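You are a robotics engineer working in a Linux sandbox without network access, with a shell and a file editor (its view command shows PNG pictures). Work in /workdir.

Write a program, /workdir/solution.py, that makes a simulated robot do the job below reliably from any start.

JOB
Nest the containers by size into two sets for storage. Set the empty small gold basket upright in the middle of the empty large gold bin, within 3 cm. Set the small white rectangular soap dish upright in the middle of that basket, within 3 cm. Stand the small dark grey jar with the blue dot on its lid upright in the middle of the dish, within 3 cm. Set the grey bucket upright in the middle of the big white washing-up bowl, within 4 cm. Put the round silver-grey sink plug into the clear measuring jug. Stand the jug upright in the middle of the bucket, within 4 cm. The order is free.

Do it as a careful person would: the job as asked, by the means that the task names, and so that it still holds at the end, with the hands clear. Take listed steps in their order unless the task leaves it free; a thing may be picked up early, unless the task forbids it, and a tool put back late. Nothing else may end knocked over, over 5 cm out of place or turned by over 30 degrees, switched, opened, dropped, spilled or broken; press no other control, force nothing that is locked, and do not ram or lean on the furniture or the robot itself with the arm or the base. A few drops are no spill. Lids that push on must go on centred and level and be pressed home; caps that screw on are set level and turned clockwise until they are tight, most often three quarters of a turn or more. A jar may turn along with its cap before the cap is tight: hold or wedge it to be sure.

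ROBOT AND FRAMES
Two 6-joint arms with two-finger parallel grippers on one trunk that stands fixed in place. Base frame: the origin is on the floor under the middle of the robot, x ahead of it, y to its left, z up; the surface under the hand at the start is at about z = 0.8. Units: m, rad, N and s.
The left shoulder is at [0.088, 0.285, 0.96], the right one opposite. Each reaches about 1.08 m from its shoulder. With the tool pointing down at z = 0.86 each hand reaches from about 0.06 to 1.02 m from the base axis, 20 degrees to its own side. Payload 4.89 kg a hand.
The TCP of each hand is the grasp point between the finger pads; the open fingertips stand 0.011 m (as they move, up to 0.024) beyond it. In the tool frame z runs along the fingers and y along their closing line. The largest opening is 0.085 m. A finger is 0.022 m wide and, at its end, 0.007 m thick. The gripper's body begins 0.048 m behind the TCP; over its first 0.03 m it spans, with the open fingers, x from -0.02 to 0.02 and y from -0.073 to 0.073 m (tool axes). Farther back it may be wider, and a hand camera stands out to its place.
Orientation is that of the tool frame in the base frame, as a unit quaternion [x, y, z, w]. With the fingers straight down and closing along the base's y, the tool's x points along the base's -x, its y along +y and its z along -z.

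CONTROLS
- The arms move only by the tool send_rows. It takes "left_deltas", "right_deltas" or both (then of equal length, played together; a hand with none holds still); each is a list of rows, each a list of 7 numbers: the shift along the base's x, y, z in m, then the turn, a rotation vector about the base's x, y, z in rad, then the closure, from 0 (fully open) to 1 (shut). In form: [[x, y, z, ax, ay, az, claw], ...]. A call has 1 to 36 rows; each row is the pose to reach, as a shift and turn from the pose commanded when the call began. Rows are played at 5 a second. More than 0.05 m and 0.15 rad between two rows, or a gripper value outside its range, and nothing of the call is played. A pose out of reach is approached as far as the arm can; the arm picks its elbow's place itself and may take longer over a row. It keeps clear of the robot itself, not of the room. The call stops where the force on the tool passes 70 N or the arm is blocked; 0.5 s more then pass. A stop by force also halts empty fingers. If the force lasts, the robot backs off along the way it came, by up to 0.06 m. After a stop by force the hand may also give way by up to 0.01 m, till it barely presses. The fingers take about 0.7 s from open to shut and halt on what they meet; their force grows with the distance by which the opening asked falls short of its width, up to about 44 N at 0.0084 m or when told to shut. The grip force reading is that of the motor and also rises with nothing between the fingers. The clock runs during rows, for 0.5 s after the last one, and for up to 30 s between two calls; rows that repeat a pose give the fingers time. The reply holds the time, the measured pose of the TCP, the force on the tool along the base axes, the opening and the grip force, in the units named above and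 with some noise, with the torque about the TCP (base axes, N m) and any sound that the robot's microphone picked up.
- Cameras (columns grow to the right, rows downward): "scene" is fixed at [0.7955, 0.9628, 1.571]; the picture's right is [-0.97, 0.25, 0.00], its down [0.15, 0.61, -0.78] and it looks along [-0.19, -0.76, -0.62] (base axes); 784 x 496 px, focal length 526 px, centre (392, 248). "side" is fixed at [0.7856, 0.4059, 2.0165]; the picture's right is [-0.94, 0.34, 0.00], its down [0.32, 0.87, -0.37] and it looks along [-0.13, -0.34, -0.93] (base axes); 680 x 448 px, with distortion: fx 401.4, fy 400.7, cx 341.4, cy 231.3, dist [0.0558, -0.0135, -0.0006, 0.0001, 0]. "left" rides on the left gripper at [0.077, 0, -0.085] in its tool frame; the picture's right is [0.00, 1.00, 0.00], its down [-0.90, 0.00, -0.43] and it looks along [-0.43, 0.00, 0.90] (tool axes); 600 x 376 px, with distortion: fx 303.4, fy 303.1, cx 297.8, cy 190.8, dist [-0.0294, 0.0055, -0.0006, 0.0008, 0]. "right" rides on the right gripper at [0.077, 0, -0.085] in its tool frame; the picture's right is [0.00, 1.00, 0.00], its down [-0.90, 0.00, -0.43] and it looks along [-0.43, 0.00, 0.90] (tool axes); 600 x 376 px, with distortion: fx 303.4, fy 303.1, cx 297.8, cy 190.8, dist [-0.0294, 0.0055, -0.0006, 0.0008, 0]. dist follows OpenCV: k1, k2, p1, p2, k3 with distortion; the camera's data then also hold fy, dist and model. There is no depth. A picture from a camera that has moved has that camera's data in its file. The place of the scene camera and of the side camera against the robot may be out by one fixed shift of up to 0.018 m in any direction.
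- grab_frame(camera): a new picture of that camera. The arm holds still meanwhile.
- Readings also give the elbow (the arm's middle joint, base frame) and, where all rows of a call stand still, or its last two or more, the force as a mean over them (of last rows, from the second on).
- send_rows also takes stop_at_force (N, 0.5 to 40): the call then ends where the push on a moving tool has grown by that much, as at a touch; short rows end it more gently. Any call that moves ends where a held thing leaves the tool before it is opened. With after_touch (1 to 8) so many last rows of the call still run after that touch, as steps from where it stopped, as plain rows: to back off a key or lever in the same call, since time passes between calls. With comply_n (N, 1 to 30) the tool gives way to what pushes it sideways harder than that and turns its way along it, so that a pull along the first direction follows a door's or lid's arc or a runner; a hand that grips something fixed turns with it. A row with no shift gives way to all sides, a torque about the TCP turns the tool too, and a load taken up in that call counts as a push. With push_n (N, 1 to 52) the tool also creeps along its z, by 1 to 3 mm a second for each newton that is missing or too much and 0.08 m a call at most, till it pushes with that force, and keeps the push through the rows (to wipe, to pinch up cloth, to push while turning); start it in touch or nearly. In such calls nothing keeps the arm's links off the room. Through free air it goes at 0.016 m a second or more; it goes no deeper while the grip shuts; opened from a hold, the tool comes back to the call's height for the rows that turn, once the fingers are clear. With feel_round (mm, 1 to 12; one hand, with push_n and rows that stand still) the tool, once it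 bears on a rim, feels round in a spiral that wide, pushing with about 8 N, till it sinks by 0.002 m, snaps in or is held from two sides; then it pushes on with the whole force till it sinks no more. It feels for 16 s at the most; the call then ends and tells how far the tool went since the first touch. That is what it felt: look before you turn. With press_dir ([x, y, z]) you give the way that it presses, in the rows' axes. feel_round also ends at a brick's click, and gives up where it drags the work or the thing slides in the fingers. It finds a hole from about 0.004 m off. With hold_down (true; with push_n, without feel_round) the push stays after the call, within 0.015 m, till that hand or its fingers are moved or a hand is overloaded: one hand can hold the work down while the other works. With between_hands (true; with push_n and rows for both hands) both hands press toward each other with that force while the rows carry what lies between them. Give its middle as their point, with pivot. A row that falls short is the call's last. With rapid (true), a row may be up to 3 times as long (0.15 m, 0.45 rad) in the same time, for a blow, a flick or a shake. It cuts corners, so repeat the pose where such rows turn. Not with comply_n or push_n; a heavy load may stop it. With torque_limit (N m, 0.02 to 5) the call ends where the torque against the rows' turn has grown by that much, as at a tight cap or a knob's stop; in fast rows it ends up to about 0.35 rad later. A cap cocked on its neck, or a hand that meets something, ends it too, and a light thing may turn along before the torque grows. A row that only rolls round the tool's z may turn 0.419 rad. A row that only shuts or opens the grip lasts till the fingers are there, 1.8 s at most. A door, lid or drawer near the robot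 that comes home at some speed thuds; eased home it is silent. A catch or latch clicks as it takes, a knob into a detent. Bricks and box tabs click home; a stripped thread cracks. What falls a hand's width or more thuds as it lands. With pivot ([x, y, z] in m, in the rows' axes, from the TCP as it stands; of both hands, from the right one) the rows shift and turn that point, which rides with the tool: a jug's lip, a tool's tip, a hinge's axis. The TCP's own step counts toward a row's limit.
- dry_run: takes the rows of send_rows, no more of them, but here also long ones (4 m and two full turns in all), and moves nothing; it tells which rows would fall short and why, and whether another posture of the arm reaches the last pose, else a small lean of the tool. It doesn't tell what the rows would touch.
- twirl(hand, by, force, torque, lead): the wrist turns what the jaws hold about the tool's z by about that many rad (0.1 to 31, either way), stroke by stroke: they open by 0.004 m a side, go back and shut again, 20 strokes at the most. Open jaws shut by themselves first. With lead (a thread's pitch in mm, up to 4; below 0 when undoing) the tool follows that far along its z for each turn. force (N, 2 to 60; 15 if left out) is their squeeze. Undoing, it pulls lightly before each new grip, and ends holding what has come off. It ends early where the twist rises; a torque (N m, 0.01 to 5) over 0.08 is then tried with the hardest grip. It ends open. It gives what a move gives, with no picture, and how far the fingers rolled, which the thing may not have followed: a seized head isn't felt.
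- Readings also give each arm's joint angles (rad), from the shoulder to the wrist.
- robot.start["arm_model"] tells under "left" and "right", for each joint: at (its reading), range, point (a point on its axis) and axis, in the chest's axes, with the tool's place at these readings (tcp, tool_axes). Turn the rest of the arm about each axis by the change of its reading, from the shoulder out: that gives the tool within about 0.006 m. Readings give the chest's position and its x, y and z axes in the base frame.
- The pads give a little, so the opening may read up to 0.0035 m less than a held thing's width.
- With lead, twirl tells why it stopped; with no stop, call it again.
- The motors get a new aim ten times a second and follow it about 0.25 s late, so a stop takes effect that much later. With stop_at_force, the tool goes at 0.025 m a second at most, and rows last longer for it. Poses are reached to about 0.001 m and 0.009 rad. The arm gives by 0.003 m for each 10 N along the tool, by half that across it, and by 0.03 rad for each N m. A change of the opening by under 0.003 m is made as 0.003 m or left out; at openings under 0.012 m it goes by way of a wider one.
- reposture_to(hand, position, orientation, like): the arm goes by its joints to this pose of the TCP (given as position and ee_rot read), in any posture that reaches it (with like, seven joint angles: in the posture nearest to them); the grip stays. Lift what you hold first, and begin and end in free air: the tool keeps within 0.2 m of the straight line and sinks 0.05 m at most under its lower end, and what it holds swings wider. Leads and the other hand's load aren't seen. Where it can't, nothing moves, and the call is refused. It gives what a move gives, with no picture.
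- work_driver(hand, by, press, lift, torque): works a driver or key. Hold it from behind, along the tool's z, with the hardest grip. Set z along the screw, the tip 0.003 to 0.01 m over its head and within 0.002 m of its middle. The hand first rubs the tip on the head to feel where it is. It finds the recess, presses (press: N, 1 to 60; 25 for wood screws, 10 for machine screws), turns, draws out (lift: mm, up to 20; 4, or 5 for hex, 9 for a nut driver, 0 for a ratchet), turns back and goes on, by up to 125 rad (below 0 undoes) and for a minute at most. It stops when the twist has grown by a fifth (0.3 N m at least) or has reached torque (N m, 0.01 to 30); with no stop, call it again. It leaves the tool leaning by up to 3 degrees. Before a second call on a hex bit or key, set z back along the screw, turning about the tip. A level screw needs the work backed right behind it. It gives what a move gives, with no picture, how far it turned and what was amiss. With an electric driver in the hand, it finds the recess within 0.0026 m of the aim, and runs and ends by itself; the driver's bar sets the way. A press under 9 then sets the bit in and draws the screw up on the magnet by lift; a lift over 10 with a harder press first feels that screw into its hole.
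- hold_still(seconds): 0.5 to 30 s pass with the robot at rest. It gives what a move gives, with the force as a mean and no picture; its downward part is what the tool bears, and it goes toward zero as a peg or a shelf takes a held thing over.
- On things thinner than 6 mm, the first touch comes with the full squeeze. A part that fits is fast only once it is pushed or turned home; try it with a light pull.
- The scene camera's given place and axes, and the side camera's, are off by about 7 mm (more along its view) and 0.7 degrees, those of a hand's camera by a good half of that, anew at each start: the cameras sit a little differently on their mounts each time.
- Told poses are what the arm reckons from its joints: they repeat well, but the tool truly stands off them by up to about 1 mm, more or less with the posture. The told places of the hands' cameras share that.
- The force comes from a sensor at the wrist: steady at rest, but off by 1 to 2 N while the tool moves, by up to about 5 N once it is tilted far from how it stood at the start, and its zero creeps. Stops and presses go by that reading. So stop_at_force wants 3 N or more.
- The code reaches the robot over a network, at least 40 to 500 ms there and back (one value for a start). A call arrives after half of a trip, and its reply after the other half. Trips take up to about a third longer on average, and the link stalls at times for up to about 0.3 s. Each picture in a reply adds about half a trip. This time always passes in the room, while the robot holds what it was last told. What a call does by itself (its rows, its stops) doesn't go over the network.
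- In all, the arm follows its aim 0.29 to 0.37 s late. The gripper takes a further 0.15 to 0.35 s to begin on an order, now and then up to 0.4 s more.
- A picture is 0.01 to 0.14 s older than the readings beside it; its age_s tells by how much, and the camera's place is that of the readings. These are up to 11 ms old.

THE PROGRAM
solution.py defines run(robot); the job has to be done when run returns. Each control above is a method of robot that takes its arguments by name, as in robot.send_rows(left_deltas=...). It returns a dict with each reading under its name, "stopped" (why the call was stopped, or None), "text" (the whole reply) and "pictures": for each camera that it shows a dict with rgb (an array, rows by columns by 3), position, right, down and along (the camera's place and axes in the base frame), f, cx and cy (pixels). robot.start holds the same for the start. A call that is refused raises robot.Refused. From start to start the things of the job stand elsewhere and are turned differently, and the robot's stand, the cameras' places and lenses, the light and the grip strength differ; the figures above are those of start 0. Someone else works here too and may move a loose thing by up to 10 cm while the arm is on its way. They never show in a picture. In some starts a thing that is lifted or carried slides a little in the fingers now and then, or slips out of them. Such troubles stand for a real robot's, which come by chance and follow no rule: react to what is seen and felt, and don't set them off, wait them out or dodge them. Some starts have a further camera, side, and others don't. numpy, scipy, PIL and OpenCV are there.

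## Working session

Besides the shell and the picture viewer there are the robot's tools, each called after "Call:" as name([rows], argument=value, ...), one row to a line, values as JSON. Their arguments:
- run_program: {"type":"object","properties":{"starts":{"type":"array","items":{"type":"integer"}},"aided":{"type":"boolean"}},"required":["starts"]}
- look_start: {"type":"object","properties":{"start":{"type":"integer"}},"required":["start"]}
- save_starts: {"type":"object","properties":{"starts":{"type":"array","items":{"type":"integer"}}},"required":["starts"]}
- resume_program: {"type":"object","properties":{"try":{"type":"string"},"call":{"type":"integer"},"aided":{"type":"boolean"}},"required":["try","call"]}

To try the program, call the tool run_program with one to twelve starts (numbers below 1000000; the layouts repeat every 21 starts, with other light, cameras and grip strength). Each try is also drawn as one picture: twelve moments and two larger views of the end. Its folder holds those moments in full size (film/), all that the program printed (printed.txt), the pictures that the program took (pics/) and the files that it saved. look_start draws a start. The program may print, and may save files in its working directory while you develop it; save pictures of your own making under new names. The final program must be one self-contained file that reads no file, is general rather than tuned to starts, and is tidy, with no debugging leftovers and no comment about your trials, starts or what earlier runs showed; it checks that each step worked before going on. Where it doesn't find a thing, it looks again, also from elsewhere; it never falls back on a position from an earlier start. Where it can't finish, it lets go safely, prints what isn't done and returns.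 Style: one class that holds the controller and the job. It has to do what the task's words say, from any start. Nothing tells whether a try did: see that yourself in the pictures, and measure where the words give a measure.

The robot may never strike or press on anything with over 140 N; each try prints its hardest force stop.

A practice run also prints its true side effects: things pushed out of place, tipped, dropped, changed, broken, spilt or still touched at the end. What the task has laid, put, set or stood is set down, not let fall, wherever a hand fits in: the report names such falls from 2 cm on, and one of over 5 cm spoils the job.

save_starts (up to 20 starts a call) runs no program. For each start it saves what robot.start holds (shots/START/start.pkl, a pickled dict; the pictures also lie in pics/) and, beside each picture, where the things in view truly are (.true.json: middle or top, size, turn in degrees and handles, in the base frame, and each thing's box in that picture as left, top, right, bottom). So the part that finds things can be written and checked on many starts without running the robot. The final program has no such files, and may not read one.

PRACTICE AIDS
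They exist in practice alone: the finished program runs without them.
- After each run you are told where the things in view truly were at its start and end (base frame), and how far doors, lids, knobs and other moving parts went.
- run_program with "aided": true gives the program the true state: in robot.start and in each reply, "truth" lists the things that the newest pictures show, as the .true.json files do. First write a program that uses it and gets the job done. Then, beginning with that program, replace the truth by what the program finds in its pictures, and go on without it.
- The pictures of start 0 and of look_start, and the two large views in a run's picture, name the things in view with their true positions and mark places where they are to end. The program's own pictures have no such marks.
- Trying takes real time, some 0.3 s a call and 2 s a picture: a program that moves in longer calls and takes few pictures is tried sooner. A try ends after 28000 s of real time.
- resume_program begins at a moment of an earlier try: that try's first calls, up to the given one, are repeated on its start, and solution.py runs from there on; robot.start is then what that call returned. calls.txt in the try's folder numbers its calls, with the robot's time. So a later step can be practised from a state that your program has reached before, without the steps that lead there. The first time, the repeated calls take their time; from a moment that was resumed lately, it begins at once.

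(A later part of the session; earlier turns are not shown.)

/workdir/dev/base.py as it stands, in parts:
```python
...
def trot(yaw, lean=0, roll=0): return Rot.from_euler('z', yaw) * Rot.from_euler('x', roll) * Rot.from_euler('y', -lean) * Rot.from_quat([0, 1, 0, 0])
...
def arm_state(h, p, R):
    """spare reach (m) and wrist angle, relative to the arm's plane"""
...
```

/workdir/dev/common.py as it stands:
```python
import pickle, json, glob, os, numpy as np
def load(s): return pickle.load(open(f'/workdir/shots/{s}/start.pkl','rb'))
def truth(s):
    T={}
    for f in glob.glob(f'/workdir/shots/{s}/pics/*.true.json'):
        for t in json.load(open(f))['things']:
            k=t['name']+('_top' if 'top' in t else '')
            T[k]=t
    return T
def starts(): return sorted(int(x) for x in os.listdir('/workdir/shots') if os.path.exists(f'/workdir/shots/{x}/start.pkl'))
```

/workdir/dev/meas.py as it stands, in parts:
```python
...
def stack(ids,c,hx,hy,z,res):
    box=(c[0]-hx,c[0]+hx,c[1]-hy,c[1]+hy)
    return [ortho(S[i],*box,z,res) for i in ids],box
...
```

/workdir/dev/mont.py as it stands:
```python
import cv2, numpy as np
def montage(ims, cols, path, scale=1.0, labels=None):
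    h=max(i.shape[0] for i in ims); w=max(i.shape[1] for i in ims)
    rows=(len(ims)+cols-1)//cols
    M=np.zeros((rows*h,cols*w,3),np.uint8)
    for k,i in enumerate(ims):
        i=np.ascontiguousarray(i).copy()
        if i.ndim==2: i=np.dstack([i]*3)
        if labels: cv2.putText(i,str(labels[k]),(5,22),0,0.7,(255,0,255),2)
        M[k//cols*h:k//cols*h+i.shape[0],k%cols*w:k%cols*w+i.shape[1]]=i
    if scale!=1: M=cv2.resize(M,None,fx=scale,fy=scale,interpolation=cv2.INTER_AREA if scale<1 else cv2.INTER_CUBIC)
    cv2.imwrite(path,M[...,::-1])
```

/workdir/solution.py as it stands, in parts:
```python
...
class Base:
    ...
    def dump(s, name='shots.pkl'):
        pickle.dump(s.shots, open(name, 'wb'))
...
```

View /workdir/view/scenes.png

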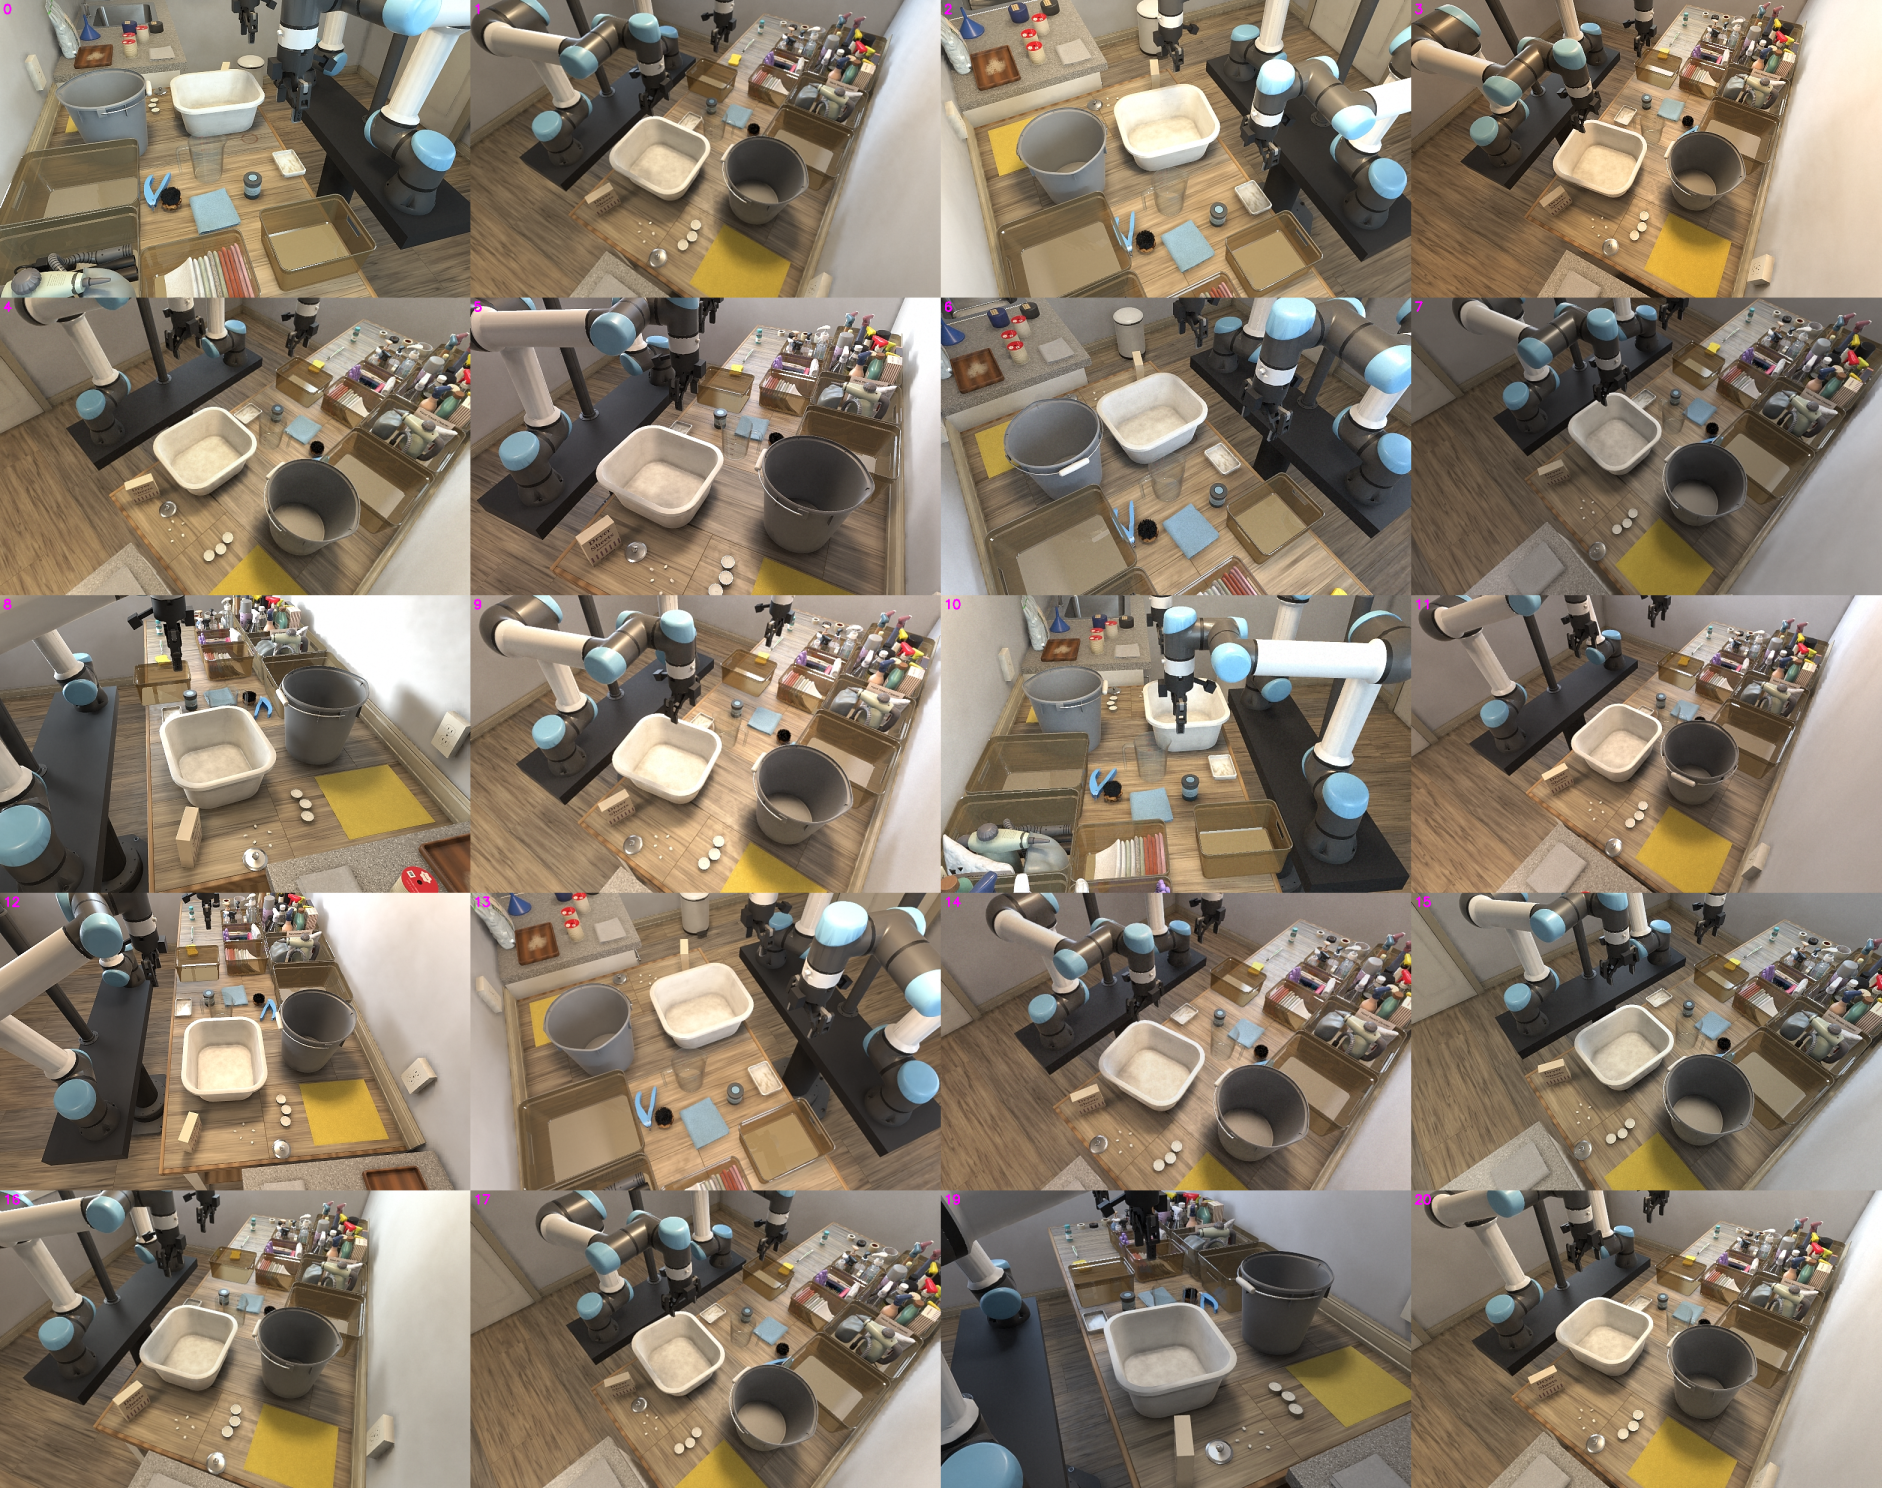

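```bash
cd /workdir/dev; cat > t2.py <<'E'
from common import *; from mont import *
S=pickle.load(open('s0cal.pkl','rb'))
for i,p in enumerate(S): print(i,np.round(p['position'],3),np.round(p['along'],2),np.round(p['down'],2),p.get('tag'))
montage([p['rgb'] for p in S[:15]],3,'../view/m1.png',0.9,list(range(15)))
montage([p['rgb'] for p in S[15:]],3,'../view/m2.png',0.9,list(range(15,24)))
E
python t2.py
```

```text
0 [0.404 0.421 1.304] [ 0.09 -0.   -1.  ] [ 1.   -0.01  0.09] 
1 [0.399 0.53  1.122] [ 0.14 -0.   -0.99] [ 0.99 -0.01  0.14] 
2 [0.45  0.577 1.132] [-0.   -0.42 -0.91] [-0.   -0.91  0.42] 
3 [0.45  0.299 1.152] [-0.   -0.14 -0.99] [-0.01 -0.99  0.14] 
4 [0.369 0.18  1.032] [ 0.14 -0.   -0.99] [ 0.99 -0.    0.14] 
5 [0.434 0.084 1.025] [ 0.42  0.42 -0.8 ] [0.56 0.57 0.6 ] 
6 [0.625 0.151 1.155] [ 0.09 -0.01 -1.  ] [ 1.   -0.01  0.09] 
7 [0.67  0.386 1.124] [ 0.   -0.52 -0.86] [-0.   -0.86  0.52] 
8 [0.671 0.491 1.004] [-0.   -0.86 -0.51] [-0.01 -0.51  0.86] 
9 [0.622 0.3   1.333] [ 0.42 -0.   -0.91] [ 0.91 -0.    0.42] 
10 [0.756 0.25  1.245] [ 0.6 -0.  -0.8] [ 0.8 -0.   0.6] 
11 [0.749 0.478 1.286] [ 0.32 -0.5  -0.8 ] [ 0.43 -0.68  0.6 ] 
12 [0.832 0.32  1.283] [-0.18 -0.39 -0.9 ] [-0.38 -0.82  0.43] 
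13 [0.925 0.275 1.308] [ 0.08 -0.14 -0.99] [-0.95 -0.3  -0.03] 
14 [0.984 0.275 1.21 ] [ 0.17 -0.14 -0.97] [-0.95 -0.3  -0.12] 
15 [ 0.503 -0.301  1.347] [ 0.14 -0.01 -0.99] [ 0.99 -0.01  0.14] 
16 [ 0.525 -0.42   1.23 ] [ 0.16  0.39 -0.9 ] [0.34 0.84 0.43] 
17 [ 0.626 -0.452  1.18 ] [ 0.43 -0.01 -0.9 ] [ 0.9  -0.01  0.43] 
18 [ 0.758 -0.365  1.029] [-0.01 -0.43 -0.9 ] [-0.01 -0.9   0.43] 
19 [ 0.758 -0.296  0.934] [-0.01 -0.81 -0.59] [-0.01 -0.59  0.81] 
20 [ 0.623 -0.343  1.263] [ 0.53  0.28 -0.8 ] [0.71 0.38 0.6 ] 
21 [ 0.716 -0.177  1.263] [ 0.57  0.17 -0.8 ] [0.77 0.23 0.6 ] 
22 [ 0.929 -0.179  1.281] [ 0.04  0.25 -0.97] [-0.98  0.19  0.01] 
23 [ 0.743 -0.471  1.113] [ 0.5   0.76 -0.41] [0.23 0.34 0.91] 
```

View /workdir/view/m1.png

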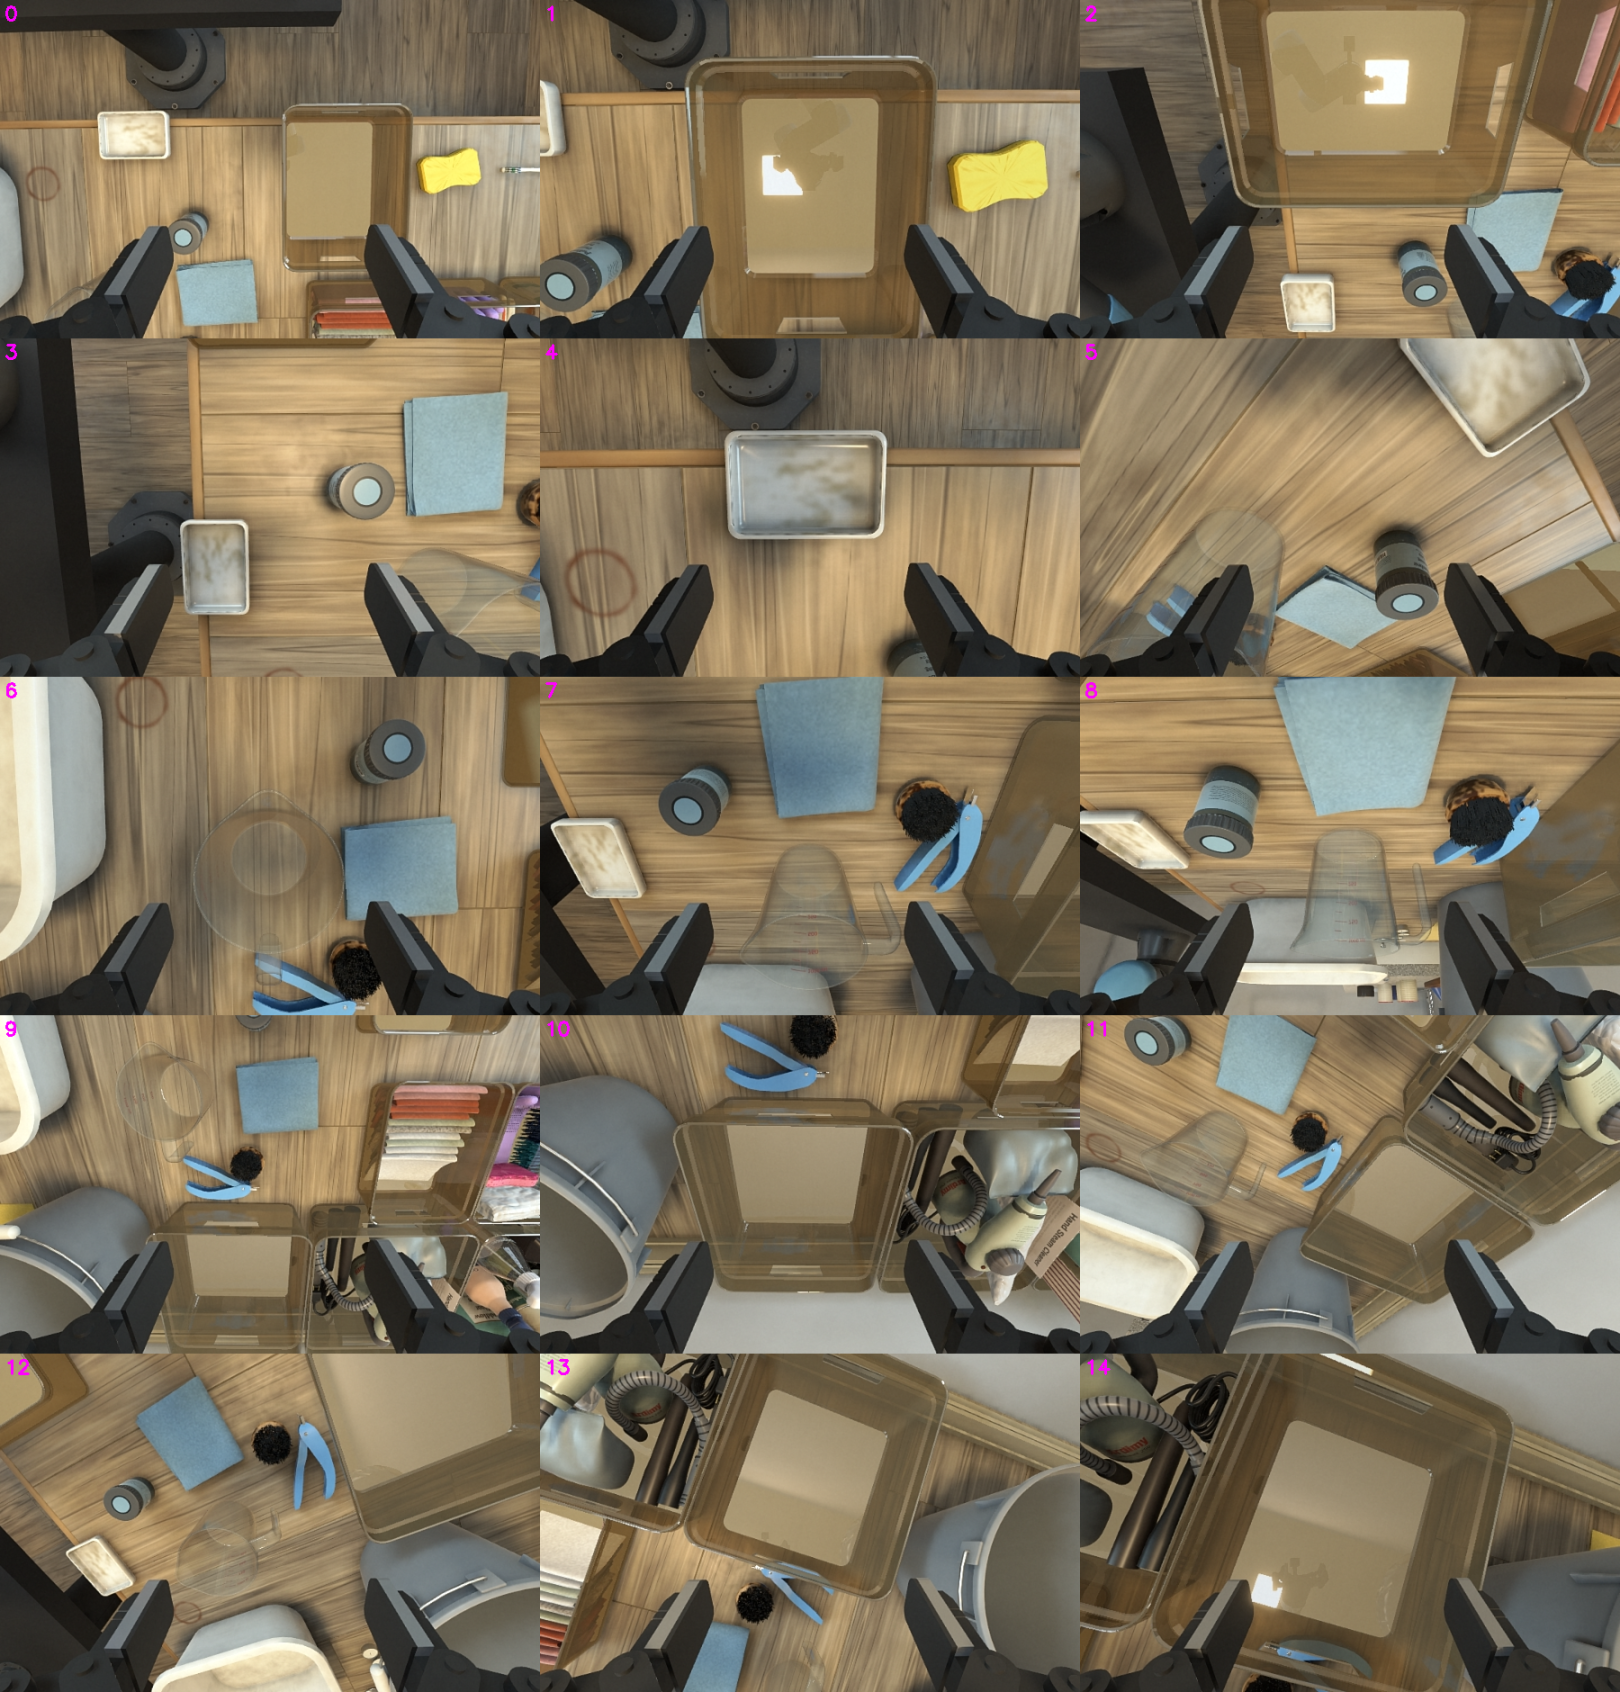

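View /workdir/view/m2.png

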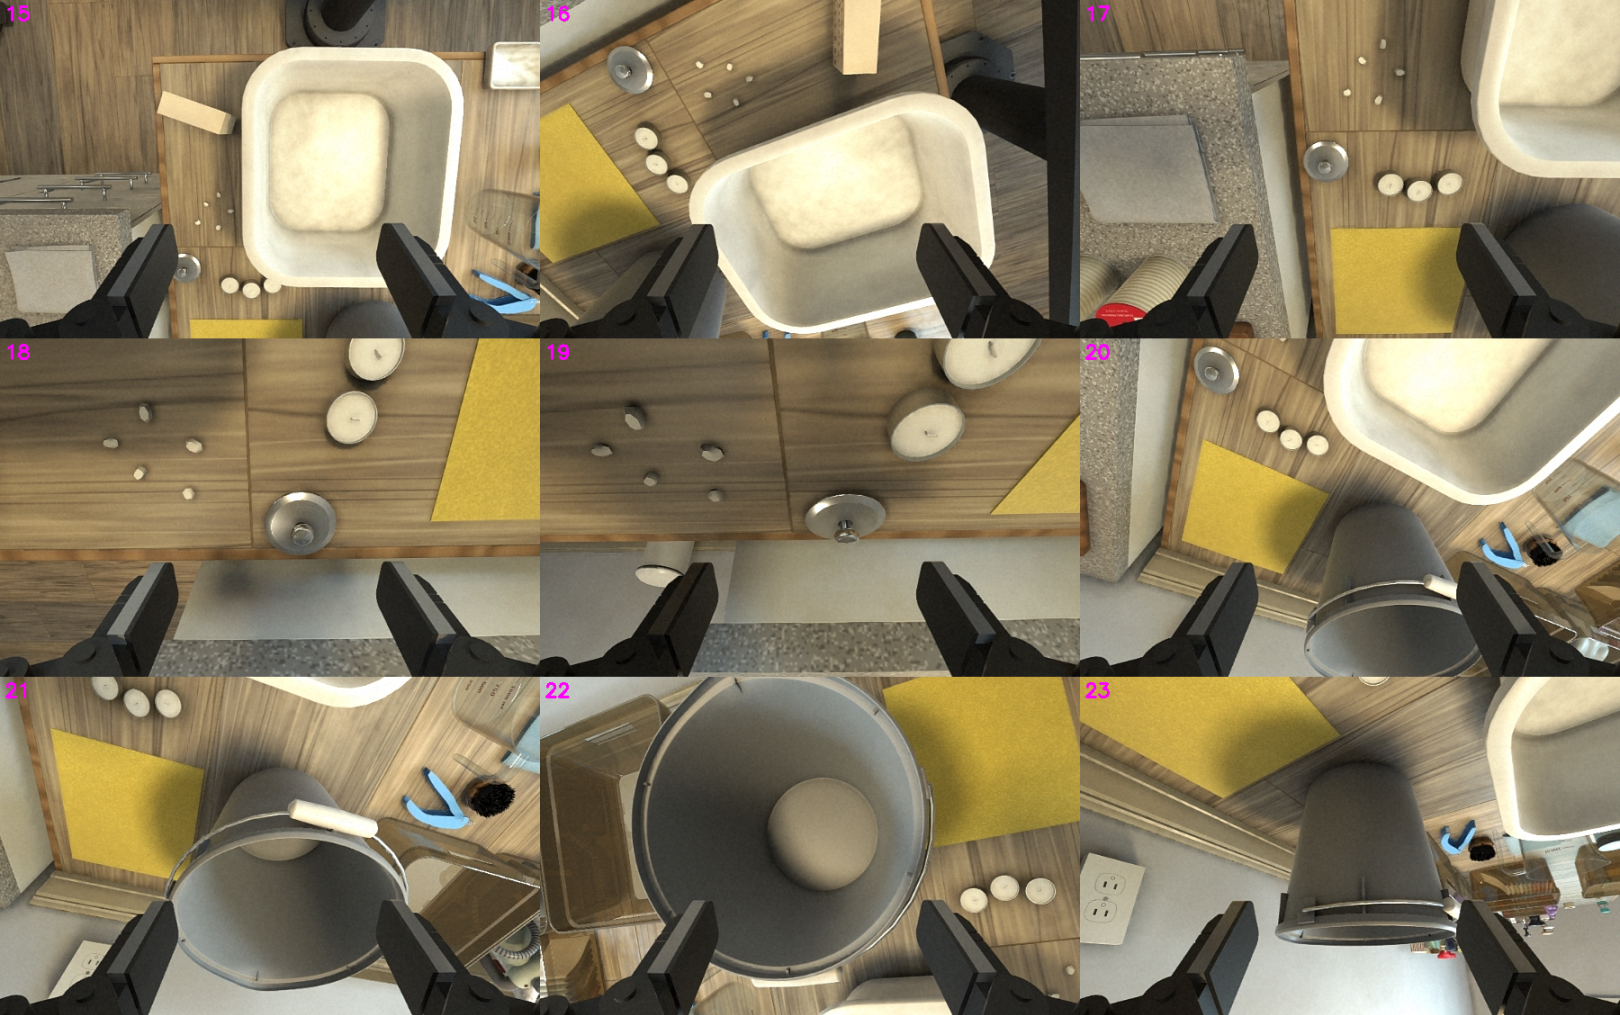

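```bash
cd /workdir; df -h . | tail -1; ls runs/004_start0 runs/009_start2; ls runs/004_start0/pics | head -20; ls runs/009_start2/pics | tail -12; du -sh runs/*; cat runs/009_start2/pics/$(ls runs/009_start2/pics | grep right.json | tail -1); cd dev; cat > t3.py <<'E'
from common import *
for s in starts()[:20]:
    st=load(s); p=st['pictures']['left']; q=st['pictures']['right']
    print(s,st['left_position'],st['left_ee_rot'],st['right_position'],st['right_ee_rot'],p['rgb'].shape,round(p['f']),round(q['f']),list(st['pictures']))
E
python t3.py
```

```text
/dev/vda        252G  1.9G   80G   3% /
runs/004_start0:
calls.txt
film
film.png
pics
printed.txt
shots.pkl
solution.py

runs/009_start2:
calls.txt
film
film.png
pics
printed.txt
shots.pkl
solution.py
000_left.json
000_left.png
000_right.json
000_right.png
000_scene.json
000_scene.png
000_side.json
000_side.png
003_left.json
003_left.png
006_left.json
006_left.png
008_left.json
008_left.png
011_left.json
011_left.png
013_left.json
013_left.png
016_left.json
016_left.png
083_side.json
083_side.png
092_side.json
092_side.png
095_side.json
095_side.png
101_side.json
101_side.png
102_right.json
102_right.png
109_side.json
109_side.png
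19M	runs/003_start0
31M	runs/004_start0
19M	runs/005_start0
19M	runs/006_start0
22M	runs/007_start0
39M	runs/008_start0
34M	runs/009_start0
34M	runs/009_start2
{"position": [0.7748, -0.0824, 1.1472], "right": [-0.5398, 0.829, -0.1463], "down": [0.5602, 0.4835, 0.6726], "along": [0.6283, 0.2811, -0.7254], "f": 303.4, "cx": 297.8, "cy": 190.8, "fy": 303.1, "dist": [-0.0294, 0.0055, -0.0006, 0.0008, 0], "model": "radial", "age_s": 0.056}0 [0.507, 0.3747, 1.1816] [0.001, 1.0, 0.0, 0.0] [0.4633, -0.104, 1.1802] [-0.003, 1.0, -0.001, 0.001] (376, 600, 3) 303 303 ['scene', 'right', 'left', 'side']
1 [0.5178, 0.2147, 1.1827] [0.001, 1.0, -0.001, 0.001] [0.5149, -0.2212, 1.1827] [-0.001, 1.0, 0.0, -0.001] (376, 600, 3) 303 303 ['scene', 'right', 'left', 'side']
2 [0.4899, 0.2718, 1.1841] [0.0, 1.0, 0.0, -0.001] [0.5278, -0.1879, 1.1838] [0.0, 1.0, 0.0, 0.0] (376, 600, 3) 303 303 ['scene', 'right', 'left', 'side']
3 [0.5252, 0.1965, 1.1563] [0.0, 1.0, 0.0, 0.0] [0.542, -0.2777, 1.1724] [0.001, 1.0, -0.001, 0.0] (376, 600, 3) 303 303 ['scene', 'right', 'left', 'side']
4 [0.5663, 0.2731, 1.185] [0.0, 1.0, 0.0, 0.001] [0.3732, -0.1063, 1.2644] [0.0, 1.0, -0.001, -0.002] (376, 600, 3) 303 303 ['scene', 'right', 'left', 'side']
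5 [0.4447, 0.1648, 1.2473] [0.0, 1.0, 0.0, -0.001] [0.5347, -0.1683, 1.175] [0.0, 1.0, 0.0, 0.0] (376, 600, 3) 303 303 ['scene', 'right', 'left', 'side']
6 [0.5124, 0.2269, 1.2168] [0.0, 1.0, 0.0, 0.0] [0.4418, -0.1709, 1.2125] [-0.001, 1.0, 0.0, 0.001] (376, 600, 3) 303 303 ['scene', 'right', 'left', 'side']
7 [0.4393, 0.1775, 1.2429] [0.0, 1.0, -0.001, -0.001] [0.5175, -0.2162, 1.1893] [0.0, 1.0, 0.0, 0.0] (376, 600, 3) 303 303 ['scene', 'right', 'left', 'side']
8 [0.4443, 0.3417, 1.2634] [0.0, 1.0, 0.0, 0.001] [0.4511, -0.1457, 1.2395] [0.0, 1.0, 0.0, 0.0] (376, 600, 3) 303 303 ['scene', 'right', 'left', 'side']
9 [0.5727, 0.3336, 1.1816] [0.0, 1.0, 0.0, -0.001] [0.5256, -0.1945, 1.1851] [0.002, 1.0, 0.001, 0.001] (376, 600, 3) 303 303 ['scene', 'right', 'left', 'side']
10 [0.4989, 0.2546, 1.1591] [0.0, 1.0, 0.0, 0.0] [0.5062, -0.2401, 1.1613] [0.0, 1.0, -0.001, -0.001] (376, 600, 3) 303 303 ['scene', 'right', 'left', 'side']
11 [0.4618, 0.317, 1.2319] [0.001, 1.0, 0.0, 0.001] [0.3771, -0.0917, 1.2523] [0.0, 1.0, 0.0, 0.0] (376, 600, 3) 303 303 ['scene', 'right', 'left', 'side']
12 [0.5293, 0.2774, 1.2001] [0.0, 1.0, 0.0, 0.001] [0.3602, -0.1444, 1.2639] [0.0, 1.0, 0.002, -0.001] (376, 600, 3) 303 303 ['scene', 'right', 'left', 'side']
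13 [0.4195, 0.2214, 1.2554] [0.001, 1.0, 0.0, 0.0] [0.3756, -0.0982, 1.2357] [0.001, 1.0, 0.002, 0.001] (376, 600, 3) 303 303 ['scene', 'right', 'left', 'side']
14 [0.4436, 0.1672, 1.2428] [0.0, 1.0, 0.0, 0.0] [0.5126, -0.2262, 1.1681] [0.001, 1.0, 0.0, 0.0] (376, 600, 3) 303 303 ['scene', 'right', 'left', 'side']
15 [0.4574, 0.3242, 1.1819] [0.0, 1.0, 0.0, 0.001] [0.4583, -0.123, 1.2187] [0.001, 1.0, 0.0, -0.001] (376, 600, 3) 303 303 ['scene', 'right', 'left', 'side']
16 [0.4466, 0.1585, 1.2245] [-0.001, 1.0, 0.0, 0.0] [0.4503, -0.1488, 1.2046] [0.0, 1.0, 0.0, 0.001] (376, 600, 3) 303 303 ['scene', 'right', 'left', 'side']
17 [0.4998, 0.254, 1.1866] [0.0, 1.0, 0.0, 0.0] [0.5146, -0.2221, 1.2213] [0.001, 1.0, 0.0, -0.001] (376, 600, 3) 303 303 ['scene', 'right', 'left', 'side']
19 [0.4557, 0.3272, 1.1835] [-0.001, 1.0, 0.0, 0.0] [0.4675, -0.0779, 1.1995] [0.0, 1.0, 0.0, 0.001] (376, 600, 3) 303 303 ['scene', 'right', 'left', 'side']
20 [0.4288, 0.2034, 1.2593] [0.0, 1.0, 0.0, 0.0] [0.4268, -0.2071, 1.2433] [0.0, 1.0, 0.0, 0.001] (376, 600, 3) 303 303 ['scene', 'right', 'left', 'side']
```

```bash
cd /workdir/dev; cat > part1.py <<'E'
"""Nests the containers on the table into two sets.

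A hand's pose is (x, y, z, yaw, lean, roll). At no lean and no roll the fingers point down and
close across the yaw heading, with the camera behind them; lean tips them toward that heading and
roll to its left. A thing's pose is (x, y, yaw).
"""
import cv2
import numpy as np
from scipy.optimize import least_squares
from scipy.spatial.transform import Rotation

TABLE = 0.8
SIDE = {'left': 1, 'right': -1}
FULL_OPENING = 0.085
FINGERS_DOWN = Rotation.from_quat([0, 1, 0, 0])
CAMERA_ON_TOOL = np.array([0.077, 0.0, -0.085])
SIGHT_LEAN = 0.27       # angle from the fingers to the middle of the picture's unhidden part
WRIST_RANGE = 2.95


def wrap(angle):
    return (angle + np.pi) % (2 * np.pi) - np.pi


def unit(angle):
    return np.stack([np.cos(angle), np.sin(angle)], -1)


def turned(points, angle):
    """Points (..., 2 or 3) turned about the vertical."""
    out = np.array(points, float)
    c, s = np.cos(angle), np.sin(angle)
    out[..., :2] = out[..., :2] @ np.array([[c, s], [-s, c]])
    return out


def orientation(pose):
    pose = np.asarray(pose)
    return Rotation.from_euler('ZXY', pose[..., [3, 5, 4]] * [1, 1, -1]) * FINGERS_DOWN


def raised(pose, height):
    return np.r_[pose[:2], height, pose[3:]]


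def arm_heading(hand, point):
    x, y = point[..., 0] - 0.06, point[..., 1] - 0.42 * SIDE[hand]
    return np.arctan2(y, x) + SIDE[hand] * np.arcsin(np.minimum(0.1271 / np.hypot(x, y), 1))


def arm_margins(hand, pose):
    """Reach to spare (m), outward and inward, and turn of the wrist to spare (rad) at a pose."""
    axes = orientation(pose).as_matrix()
    wrist = pose[:3] - 0.2421 * axes[:, 2]
    outward = np.r_[unit(arm_heading(hand, wrist)), 0]
    link = np.cross(axes[:, 2], np.cross([0, 0, 1], outward))
    link /= np.linalg.norm(link)
    wrist = wrist - [0.06, 0.42 * SIDE[hand], 0.96]
    forearm_end = wrist - 0.1 * link
    return (0.817 - np.hypot(forearm_end @ outward, forearm_end[2]), wrist @ outward - 0.2,
            WRIST_RANGE - abs(np.arctan2(link @ axes[:, 1], -link @ axes[:, 0])))


def within_reach(hand, pose):
    """The pose, drawn in toward the arm's base as far as the arm needs."""
    pose = np.array(pose)
    while (spare := arm_margins(hand, pose)[0]) < 0.004:
        pose[:2] -= unit(arm_heading(hand, pose)) * (0.005 - spare)
    return pose


def hand_slices(opening):
    """The hand as a stack of boxes in the tool frame: their lower and upper corners."""
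    tip = 0.024 - 0.013 * (opening / FULL_OPENING) ** 2
    back = np.r_[np.linspace(-tip, 0.083, 17), 0.1, 0.128, 0.25]
    middle = (back[1:] + back[:-1]) / 2
    half = np.interp(middle, [-tip, 0.012, 0.027, 0.068, 0.085, 0.1],
                     np.array([0.009, 0.014, 0.03, 0.063, 0.063, 0.042])
                     + opening * np.array([0.5, 0.5, 0.42, 0.14, 0.1, 0]))
    thick = np.interp(middle, [0.012, 0.025, 0.06, 0.08], [0.012, 0.02, 0.02, 0.04])
    low, high = np.c_[-thick, -half, -back[1:]], np.c_[thick, half, -back[:-1]]
    return np.r_[low, [[-0.055, -0.022, -0.128]]], np.r_[high, [[0.107, 0.022, -0.083]]]


def project(view, points):
    """Pixels of points (..., 3); those outside the lens's field land far outside the picture."""
    local = (points - view['position']) @ view['axes']
    depth = np.maximum(local[..., 2], 1e-3)
    x, y = np.clip(local[..., 0] / depth, -1.6, 1.6), np.clip(local[..., 1] / depth, -1.6, 1.6)
    k1, k2, p1, p2, k3 = view['dist']
    r2 = x * x + y * y
    gain = 1 + r2 * (k1 + r2 * (k2 + r2 * k3))
    lens = view['lens']
    return np.stack([lens[0, 2] + lens[0, 0] * (x * gain + 2 * p1 * x * y + p2 * (r2 + 2 * x * x)),
                     lens[1, 2] + lens[1, 1] * (y * gain + p1 * (r2 + 2 * y * y) + 2 * p2 * x * y)], -1)
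E
cat > ctl.py <<'E'


class Ctl:
    def __init__(self, robot):
        self.robot = robot
        self.reading = robot.start
        self.pose = {hand: self.measured(hand) for hand in SIDE}
        self.opening = {hand: min(robot.start[hand + '_width'], FULL_OPENING) for hand in SIDE}

    def measured(self, hand):
        turn = Rotation.from_quat(self.reading[hand + '_ee_rot']) * FINGERS_DOWN.inv()
        yaw, roll, pitch = turn.as_euler('ZXY')
        return np.r_[self.reading[hand + '_position'], yaw, -pitch, roll]

    def path(self, hand, goals, step):
        corners = np.array([self.pose[hand], *goals])
        corners[:, 3] = wrap(corners[:, 3] - arm_heading(hand, corners))
        dense = np.concatenate([corners[:1]] + [np.linspace(a, b, 41)[1:] for a, b in zip(corners, corners[1:])])
        dense[:, 3] += arm_heading(hand, dense)
        dense[1:] = [within_reach(hand, pose) for pose in dense[1:]]
        change = np.diff(dense, axis=0)
        effort = np.maximum(np.linalg.norm(change[:, :3], axis=1), 0.34 * np.linalg.norm(change[:, 3:], axis=1)) / step
        along = np.r_[0, np.cumsum(effort + 1e-9)]
        count = int(np.ceil(along[-1])) + 2
        pace = np.minimum(np.minimum(np.arange(count) + 1, count - np.arange(count)), 3)
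        marks = np.cumsum(pace) / pace.sum() * along[-1]
        return np.stack([np.interp(marks, along, column) for column in dense.T], 1)

    def play(self, hand, poses, **options):
        closure = 1 - self.opening[hand] / FULL_OPENING
        for first in range(0, len(poses), 36):
            part, start = np.array(poses[first:first + 36]), self.pose[hand]
            turns = (orientation(part) * orientation(start).inv()).as_rotvec()
            rows = np.c_[part[:, :3] - start[:3], turns, np.full(len(part), closure)]
            self.reading = self.robot.send_rows(**{hand + '_deltas': rows.tolist()}, **options)
            now = self.measured(hand)
            miss = np.linalg.norm(now[:3] - part[-1, :3]) + 0.1 * (orientation(now) * orientation(part[-1]).inv()).magnitude()
            if self.reading['stopped'] or miss > 0.012:
                print('short', hand, np.round(part[-1], 3), np.round(now, 3), self.reading['stopped'])
                self.pose[hand] = now
                return False
            self.pose[hand] = part[-1]
        return True

    def move(self, hand, *goals, step=0.042, **options):
        return self.play(hand, self.path(hand, goals, step), **options)

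    def view_pose(self, hand, target, height, slant=(0, 0), yaw=None):
        """A pose from which the camera, at that height, has the target in the middle of its view."""
        target = np.array(target, float)
        camera = np.r_[target[:2] + np.multiply(slant, height - target[2]), height]
        now = self.pose[hand]
        wish = wrap(now[3] - arm_heading(hand, now)) if yaw is None else wrap(yaw - arm_heading(hand, camera))
        for _ in range(40):
            sight = (target - camera) / np.linalg.norm(target - camera)
            for wrist in sorted(np.r_[wish, np.arange(-2.8, 2.81, 0.2)], key=lambda w: abs(w - wish)):
                heading = wrist + arm_heading(hand, camera)
                ahead, left, up = turned(sight, -heading)
                pose = np.array([0, 0, 0, heading, np.arcsin(ahead) - SIGHT_LEAN, np.arctan2(left, -up)])
                pose[:3] = camera - orientation(pose).apply(CAMERA_ON_TOOL)
                if min(arm_margins(hand, pose)) > 0.01:
                    return pose
            camera[:2] += 0.02 * (np.array([0.55, 0.3 * SIDE[hand]]) - camera[:2]) / 0.4
        return now
E
cat > t4.py <<'E'
exec(open('part1.py').read()+open('ctl.py').read())
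import pickle
from mont import *
from base import arm_state, trot
p=np.array([0.8,0.2,1.0,2.0,0.3,0.2]); print(arm_margins('left',p), arm_state('left',p[:3],trot(*p[3:])), (orientation(p)*trot(*p[3:]).inv()).magnitude())
class R: start=pickle.load(open('../shots/0/start.pkl','rb'))
c=Ctl(R)
for h,t,z,sl,y in [('left',(0.45,0.40,0.8),1.38,(0,0),0),('left',(0.5,0.15,0.8),1.32,(0,0.2),-1.6),('left',(0.9,0.2,0.8),1.36,(-0.45,0.1),-0.2),('left',(0.95,0.2,0.8),1.34,(0,0),-2.9),('left',(0.6,0.25,0.8),1.32,(0,0),1.4),
   ('right',(0.52,-0.3,0.8),1.38,(0,0),0),('right',(0.65,-0.45,0.8),1.32,(0,0),-1.6),('right',(0.9,-0.2,0.8),1.38,(-0.45,-0.1),0.3),('right',(0.88,-0.2,0.8),1.36,(0,0),3.0),('right',(0.62,0,0.8),1.32,(0,-0.1),1.6)]:
    q=c.view_pose(h,t,z,sl,y); P=c.path(h,[q],0.042); c.pose[h]=q
    print(h,np.round(q,2),np.round(arm_margins(h,q),2),len(P),np.linalg.norm(np.diff(P[:,:3],axis=0),axis=1).max().round(3),(orientation(P[1:])*orientation(P[:-1]).inv()).magnitude().max().round(3))
def mask(view,pose,opening):
    low,high=hand_slices(opening); m=np.full(view['rgb'].shape[:2],255,np.uint8)
    for a,b in zip(low,high):
        if b[2]<-0.06: break
        for s in (1,-1):
            C=np.array([[x,s*y,z] for x in (a[0],b[0]) for y in (opening/2,b[1]) for z in (a[2],b[2])])
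            uv=project(view,orientation(pose).apply(C)+pose[:3])
            cv2.fillConvexPoly(m,cv2.convexHull(uv.astype(np.int32)),0)
    return cv2.erode(m,np.ones((21,21)))
ims=[]
for run in ['005_start0','007_start0','009_start2','006_start0']:
    S=[s for s in pickle.load(open(f'../runs/{run}/shots.pkl','rb')) if s['cam'] in SIDE]
    for s in S[::max(1,len(S)//3)][:3]:
        A=np.stack([s['right'],s['down'],s['along']],1)
        v=dict(rgb=s['rgb'],position=s['position'],axes=A,dist=s['dist'],lens=np.array([[s['f'],0,s['cx']],[0,s['fy'],s['cy']],[0,0,1]]))
        T=A@np.array([[0,1,0],[-.902,0,-.431],[-.431,0,.902]]); r=Rotation.from_matrix(T); yaw,roll,pi=(r*FINGERS_DOWN.inv()).as_euler('ZXY')
        pose=np.r_[s['position']-r.apply(CAMERA_ON_TOOL),yaw,-pi,roll]
        im=s['rgb'].copy()
        for w,col in ((0.085,(255,0,0)),(0.005,(0,255,0))):
            cs,_=cv2.findContours(255-mask(v,pose,w),cv2.RETR_LIST,cv2.CHAIN_APPROX_NONE); cv2.drawContours(im,cs,-1,col,1)
        ims.append(im)
montage(ims,3,'../view/m1.png',0.8)
E
python t4.py
```

```text
(np.float64(0.009513706589126758), np.float64(0.6445049567376524), np.float64(0.7898239034526426)) (np.float64(0.009513706589126758), np.float64(2.1601760965473575), np.float64(-0.16727701829652616)) 0.0
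left [ 0.5   0.4   1.28 -0.   -0.27  0.  ] [0.12 0.29 2.74] 5 0.033 0.09
left [ 0.5   0.18  1.23 -1.6  -0.07  0.01] [0.17 0.29 1.62] 16 0.016 0.115
left [ 0.74  0.24  1.29 -0.2   0.16 -0.01] [0.04 0.45 2.82] 14 0.021 0.118
left [ 0.87  0.23  1.23  2.7  -0.34 -0.01] [0.02 0.54 0.19] 26 0.014 0.123
left [ 0.61  0.3   1.22  1.4  -0.27  0.  ] [0.15 0.35 1.69] 13 0.025 0.119
right [ 0.57 -0.3   1.28  0.   -0.27  0.  ] [0.07 0.37 2.94] 8 0.041 0.046
right [ 0.65 -0.5   1.22 -1.6  -0.27  0.  ] [0.11 0.39 1.82] 15 0.018 0.123
right [ 0.73 -0.23  1.31  0.3   0.16 -0.04] [0.03 0.44 2.74] 18 0.019 0.123
right [ 0.83 -0.22  1.26 -2.69 -0.27  0.  ] [0.01 0.52 0.19] 27 0.013 0.121
right [ 0.62  0.01  1.22  1.6  -0.17 -0.  ] [0.02 0.52 1.88] 37 0.013 0.123
```

View /workdir/view/m1.png

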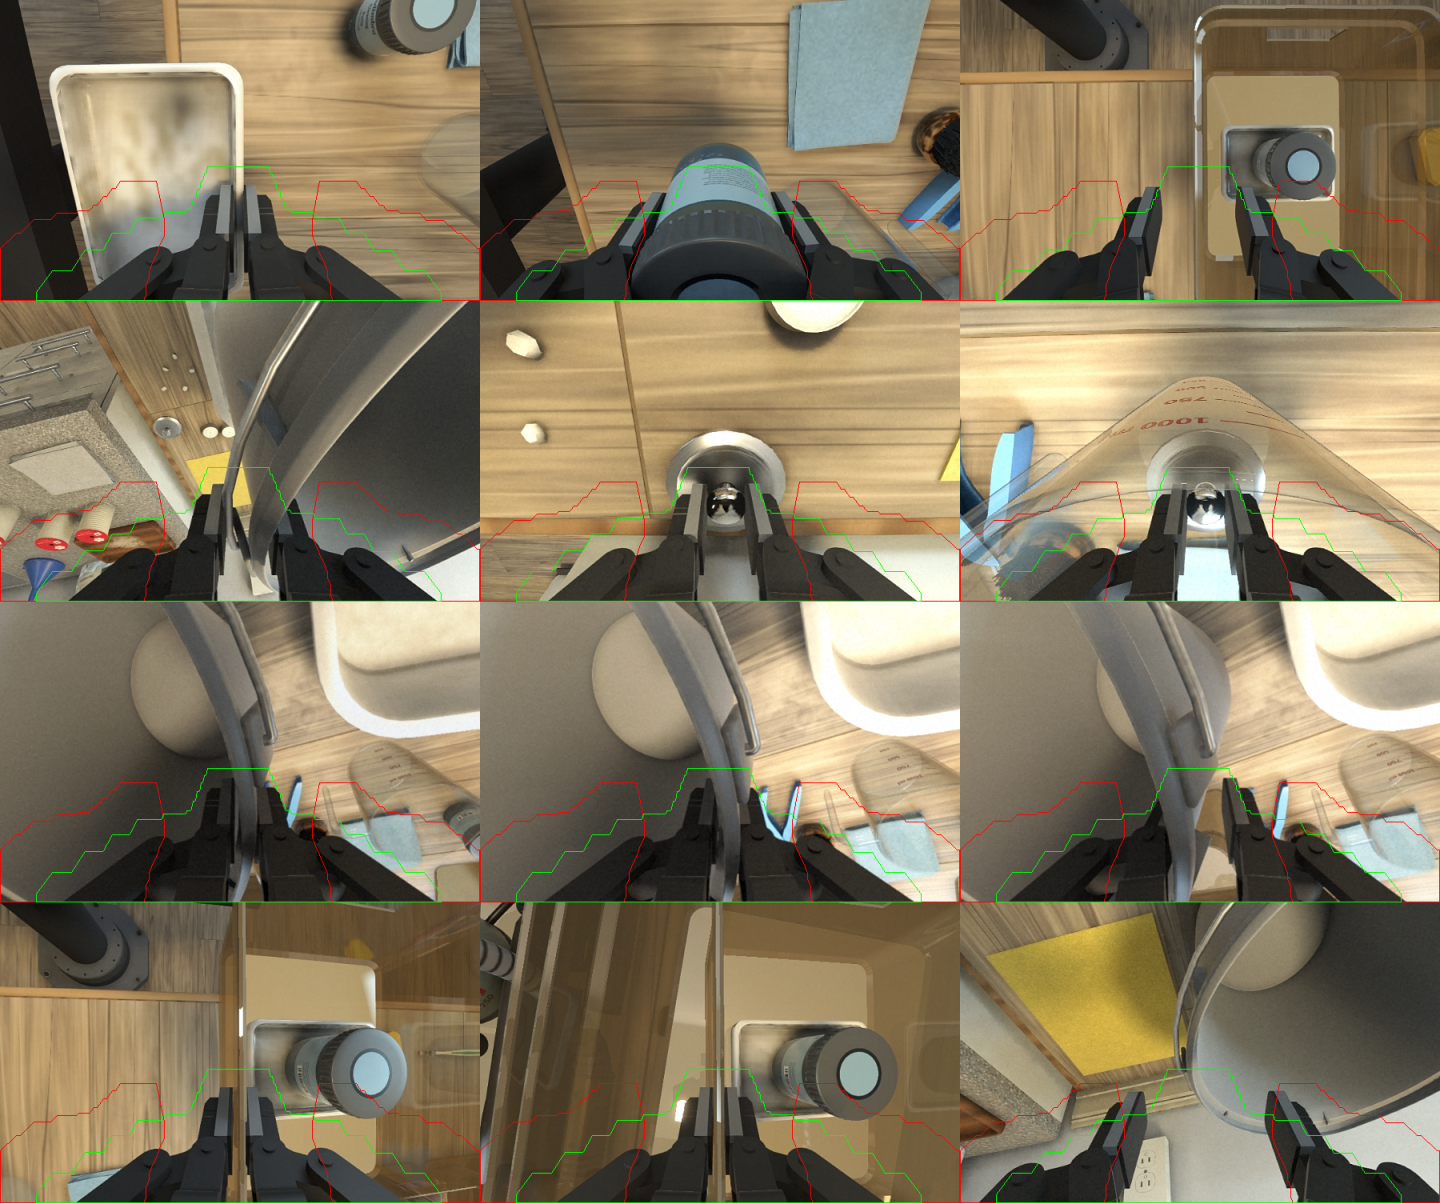

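```bash
cd /workdir/dev; cat > collect.py <<'E'


import pickle
SURVEY = {
    'left': [((0.6, 0.25), 1.32, (0, 0), 1.4), ((0.45, 0.4), 1.38, (0, 0), 0), ((0.88, 0.2), 1.36, (-0.45, 0.1), -0.2),
             ((0.5, 0.15), 1.32, (0, 0.2), -1.6), ((0.88, 0.22), 1.34, (0, 0), -2.8)],
    'right': [((0.65, -0.45), 1.32, (0, 0), -1.6), ((0.52, -0.3), 1.38, (0, 0), 0), ((0.88, -0.22), 1.38, (-0.45, -0.1), 0.3),
              ((0.62, 0.0), 1.32, (0, -0.15), 1.6), ((0.85, -0.22), 1.36, (0, 0), 3.0)]}
def run(robot):
    c = Ctl(robot); meta = []; T = {}
    def shot(hand, tag):
        o = robot.grab_frame(camera=hand)
        for t in o['truth']:
            if 'centre' in t or t['name'] == 'party goods bin': T[t['name']] = t
        m = {k: v for k, v in o['pictures'][hand].items() if k != 'rgb'}
        m.update(tag=tag, cam=hand, truth=o['truth'], pose=c.pose[hand].copy(), opening=c.opening[hand]); meta.append(m)
    def park(h): c.move(h, raised(c.pose[h], max(1.2, c.pose[h][2])), np.array([0.42, 0.55 * SIDE[h], 1.25, 0, 0, 0]))
    park('right')
    for hand, names in (('left', [('party goods bin', 1.3), ('tape basket', 1.22), ('soap dish', 1.13), ('cleaning putty jar', 1.15)]),
                        ('right', [('bucket', 1.38), ('washing up bowl', 1.34), ('measuring jug', 1.18), ('plug', 1.15)])):
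        for xy, z, sl, yaw in SURVEY[hand]:
            c.move(hand, c.view_pose(hand, (*xy, TABLE), z, sl, yaw)); shot(hand, 'survey')
        for name, z in names:
            if name not in T: print('unseen', name); continue
            t = T[name]; p = np.array(t.get('centre') or t['top']); back = arm_heading(hand, p) + np.pi
            for k, sl in enumerate([(0, 0), 0.33 * unit(back + 1.0), 0.33 * unit(back - 1.0)]):
                goal = c.view_pose(hand, p, z, sl, None if name in ('bucket', 'party goods bin') else back + np.pi)
                top = max(1.14, goal[2], c.pose[hand][2]) if k == 0 else 0
                c.move(hand, *([raised(c.pose[hand], top), raised(goal, top)] if top else []), goal); shot(hand, name)
        park(hand)
    pickle.dump(meta, open('meta.pkl', 'wb'))
E
cat part1.py ctl.py collect.py > ../solution.py
```

```text
(no output)
```

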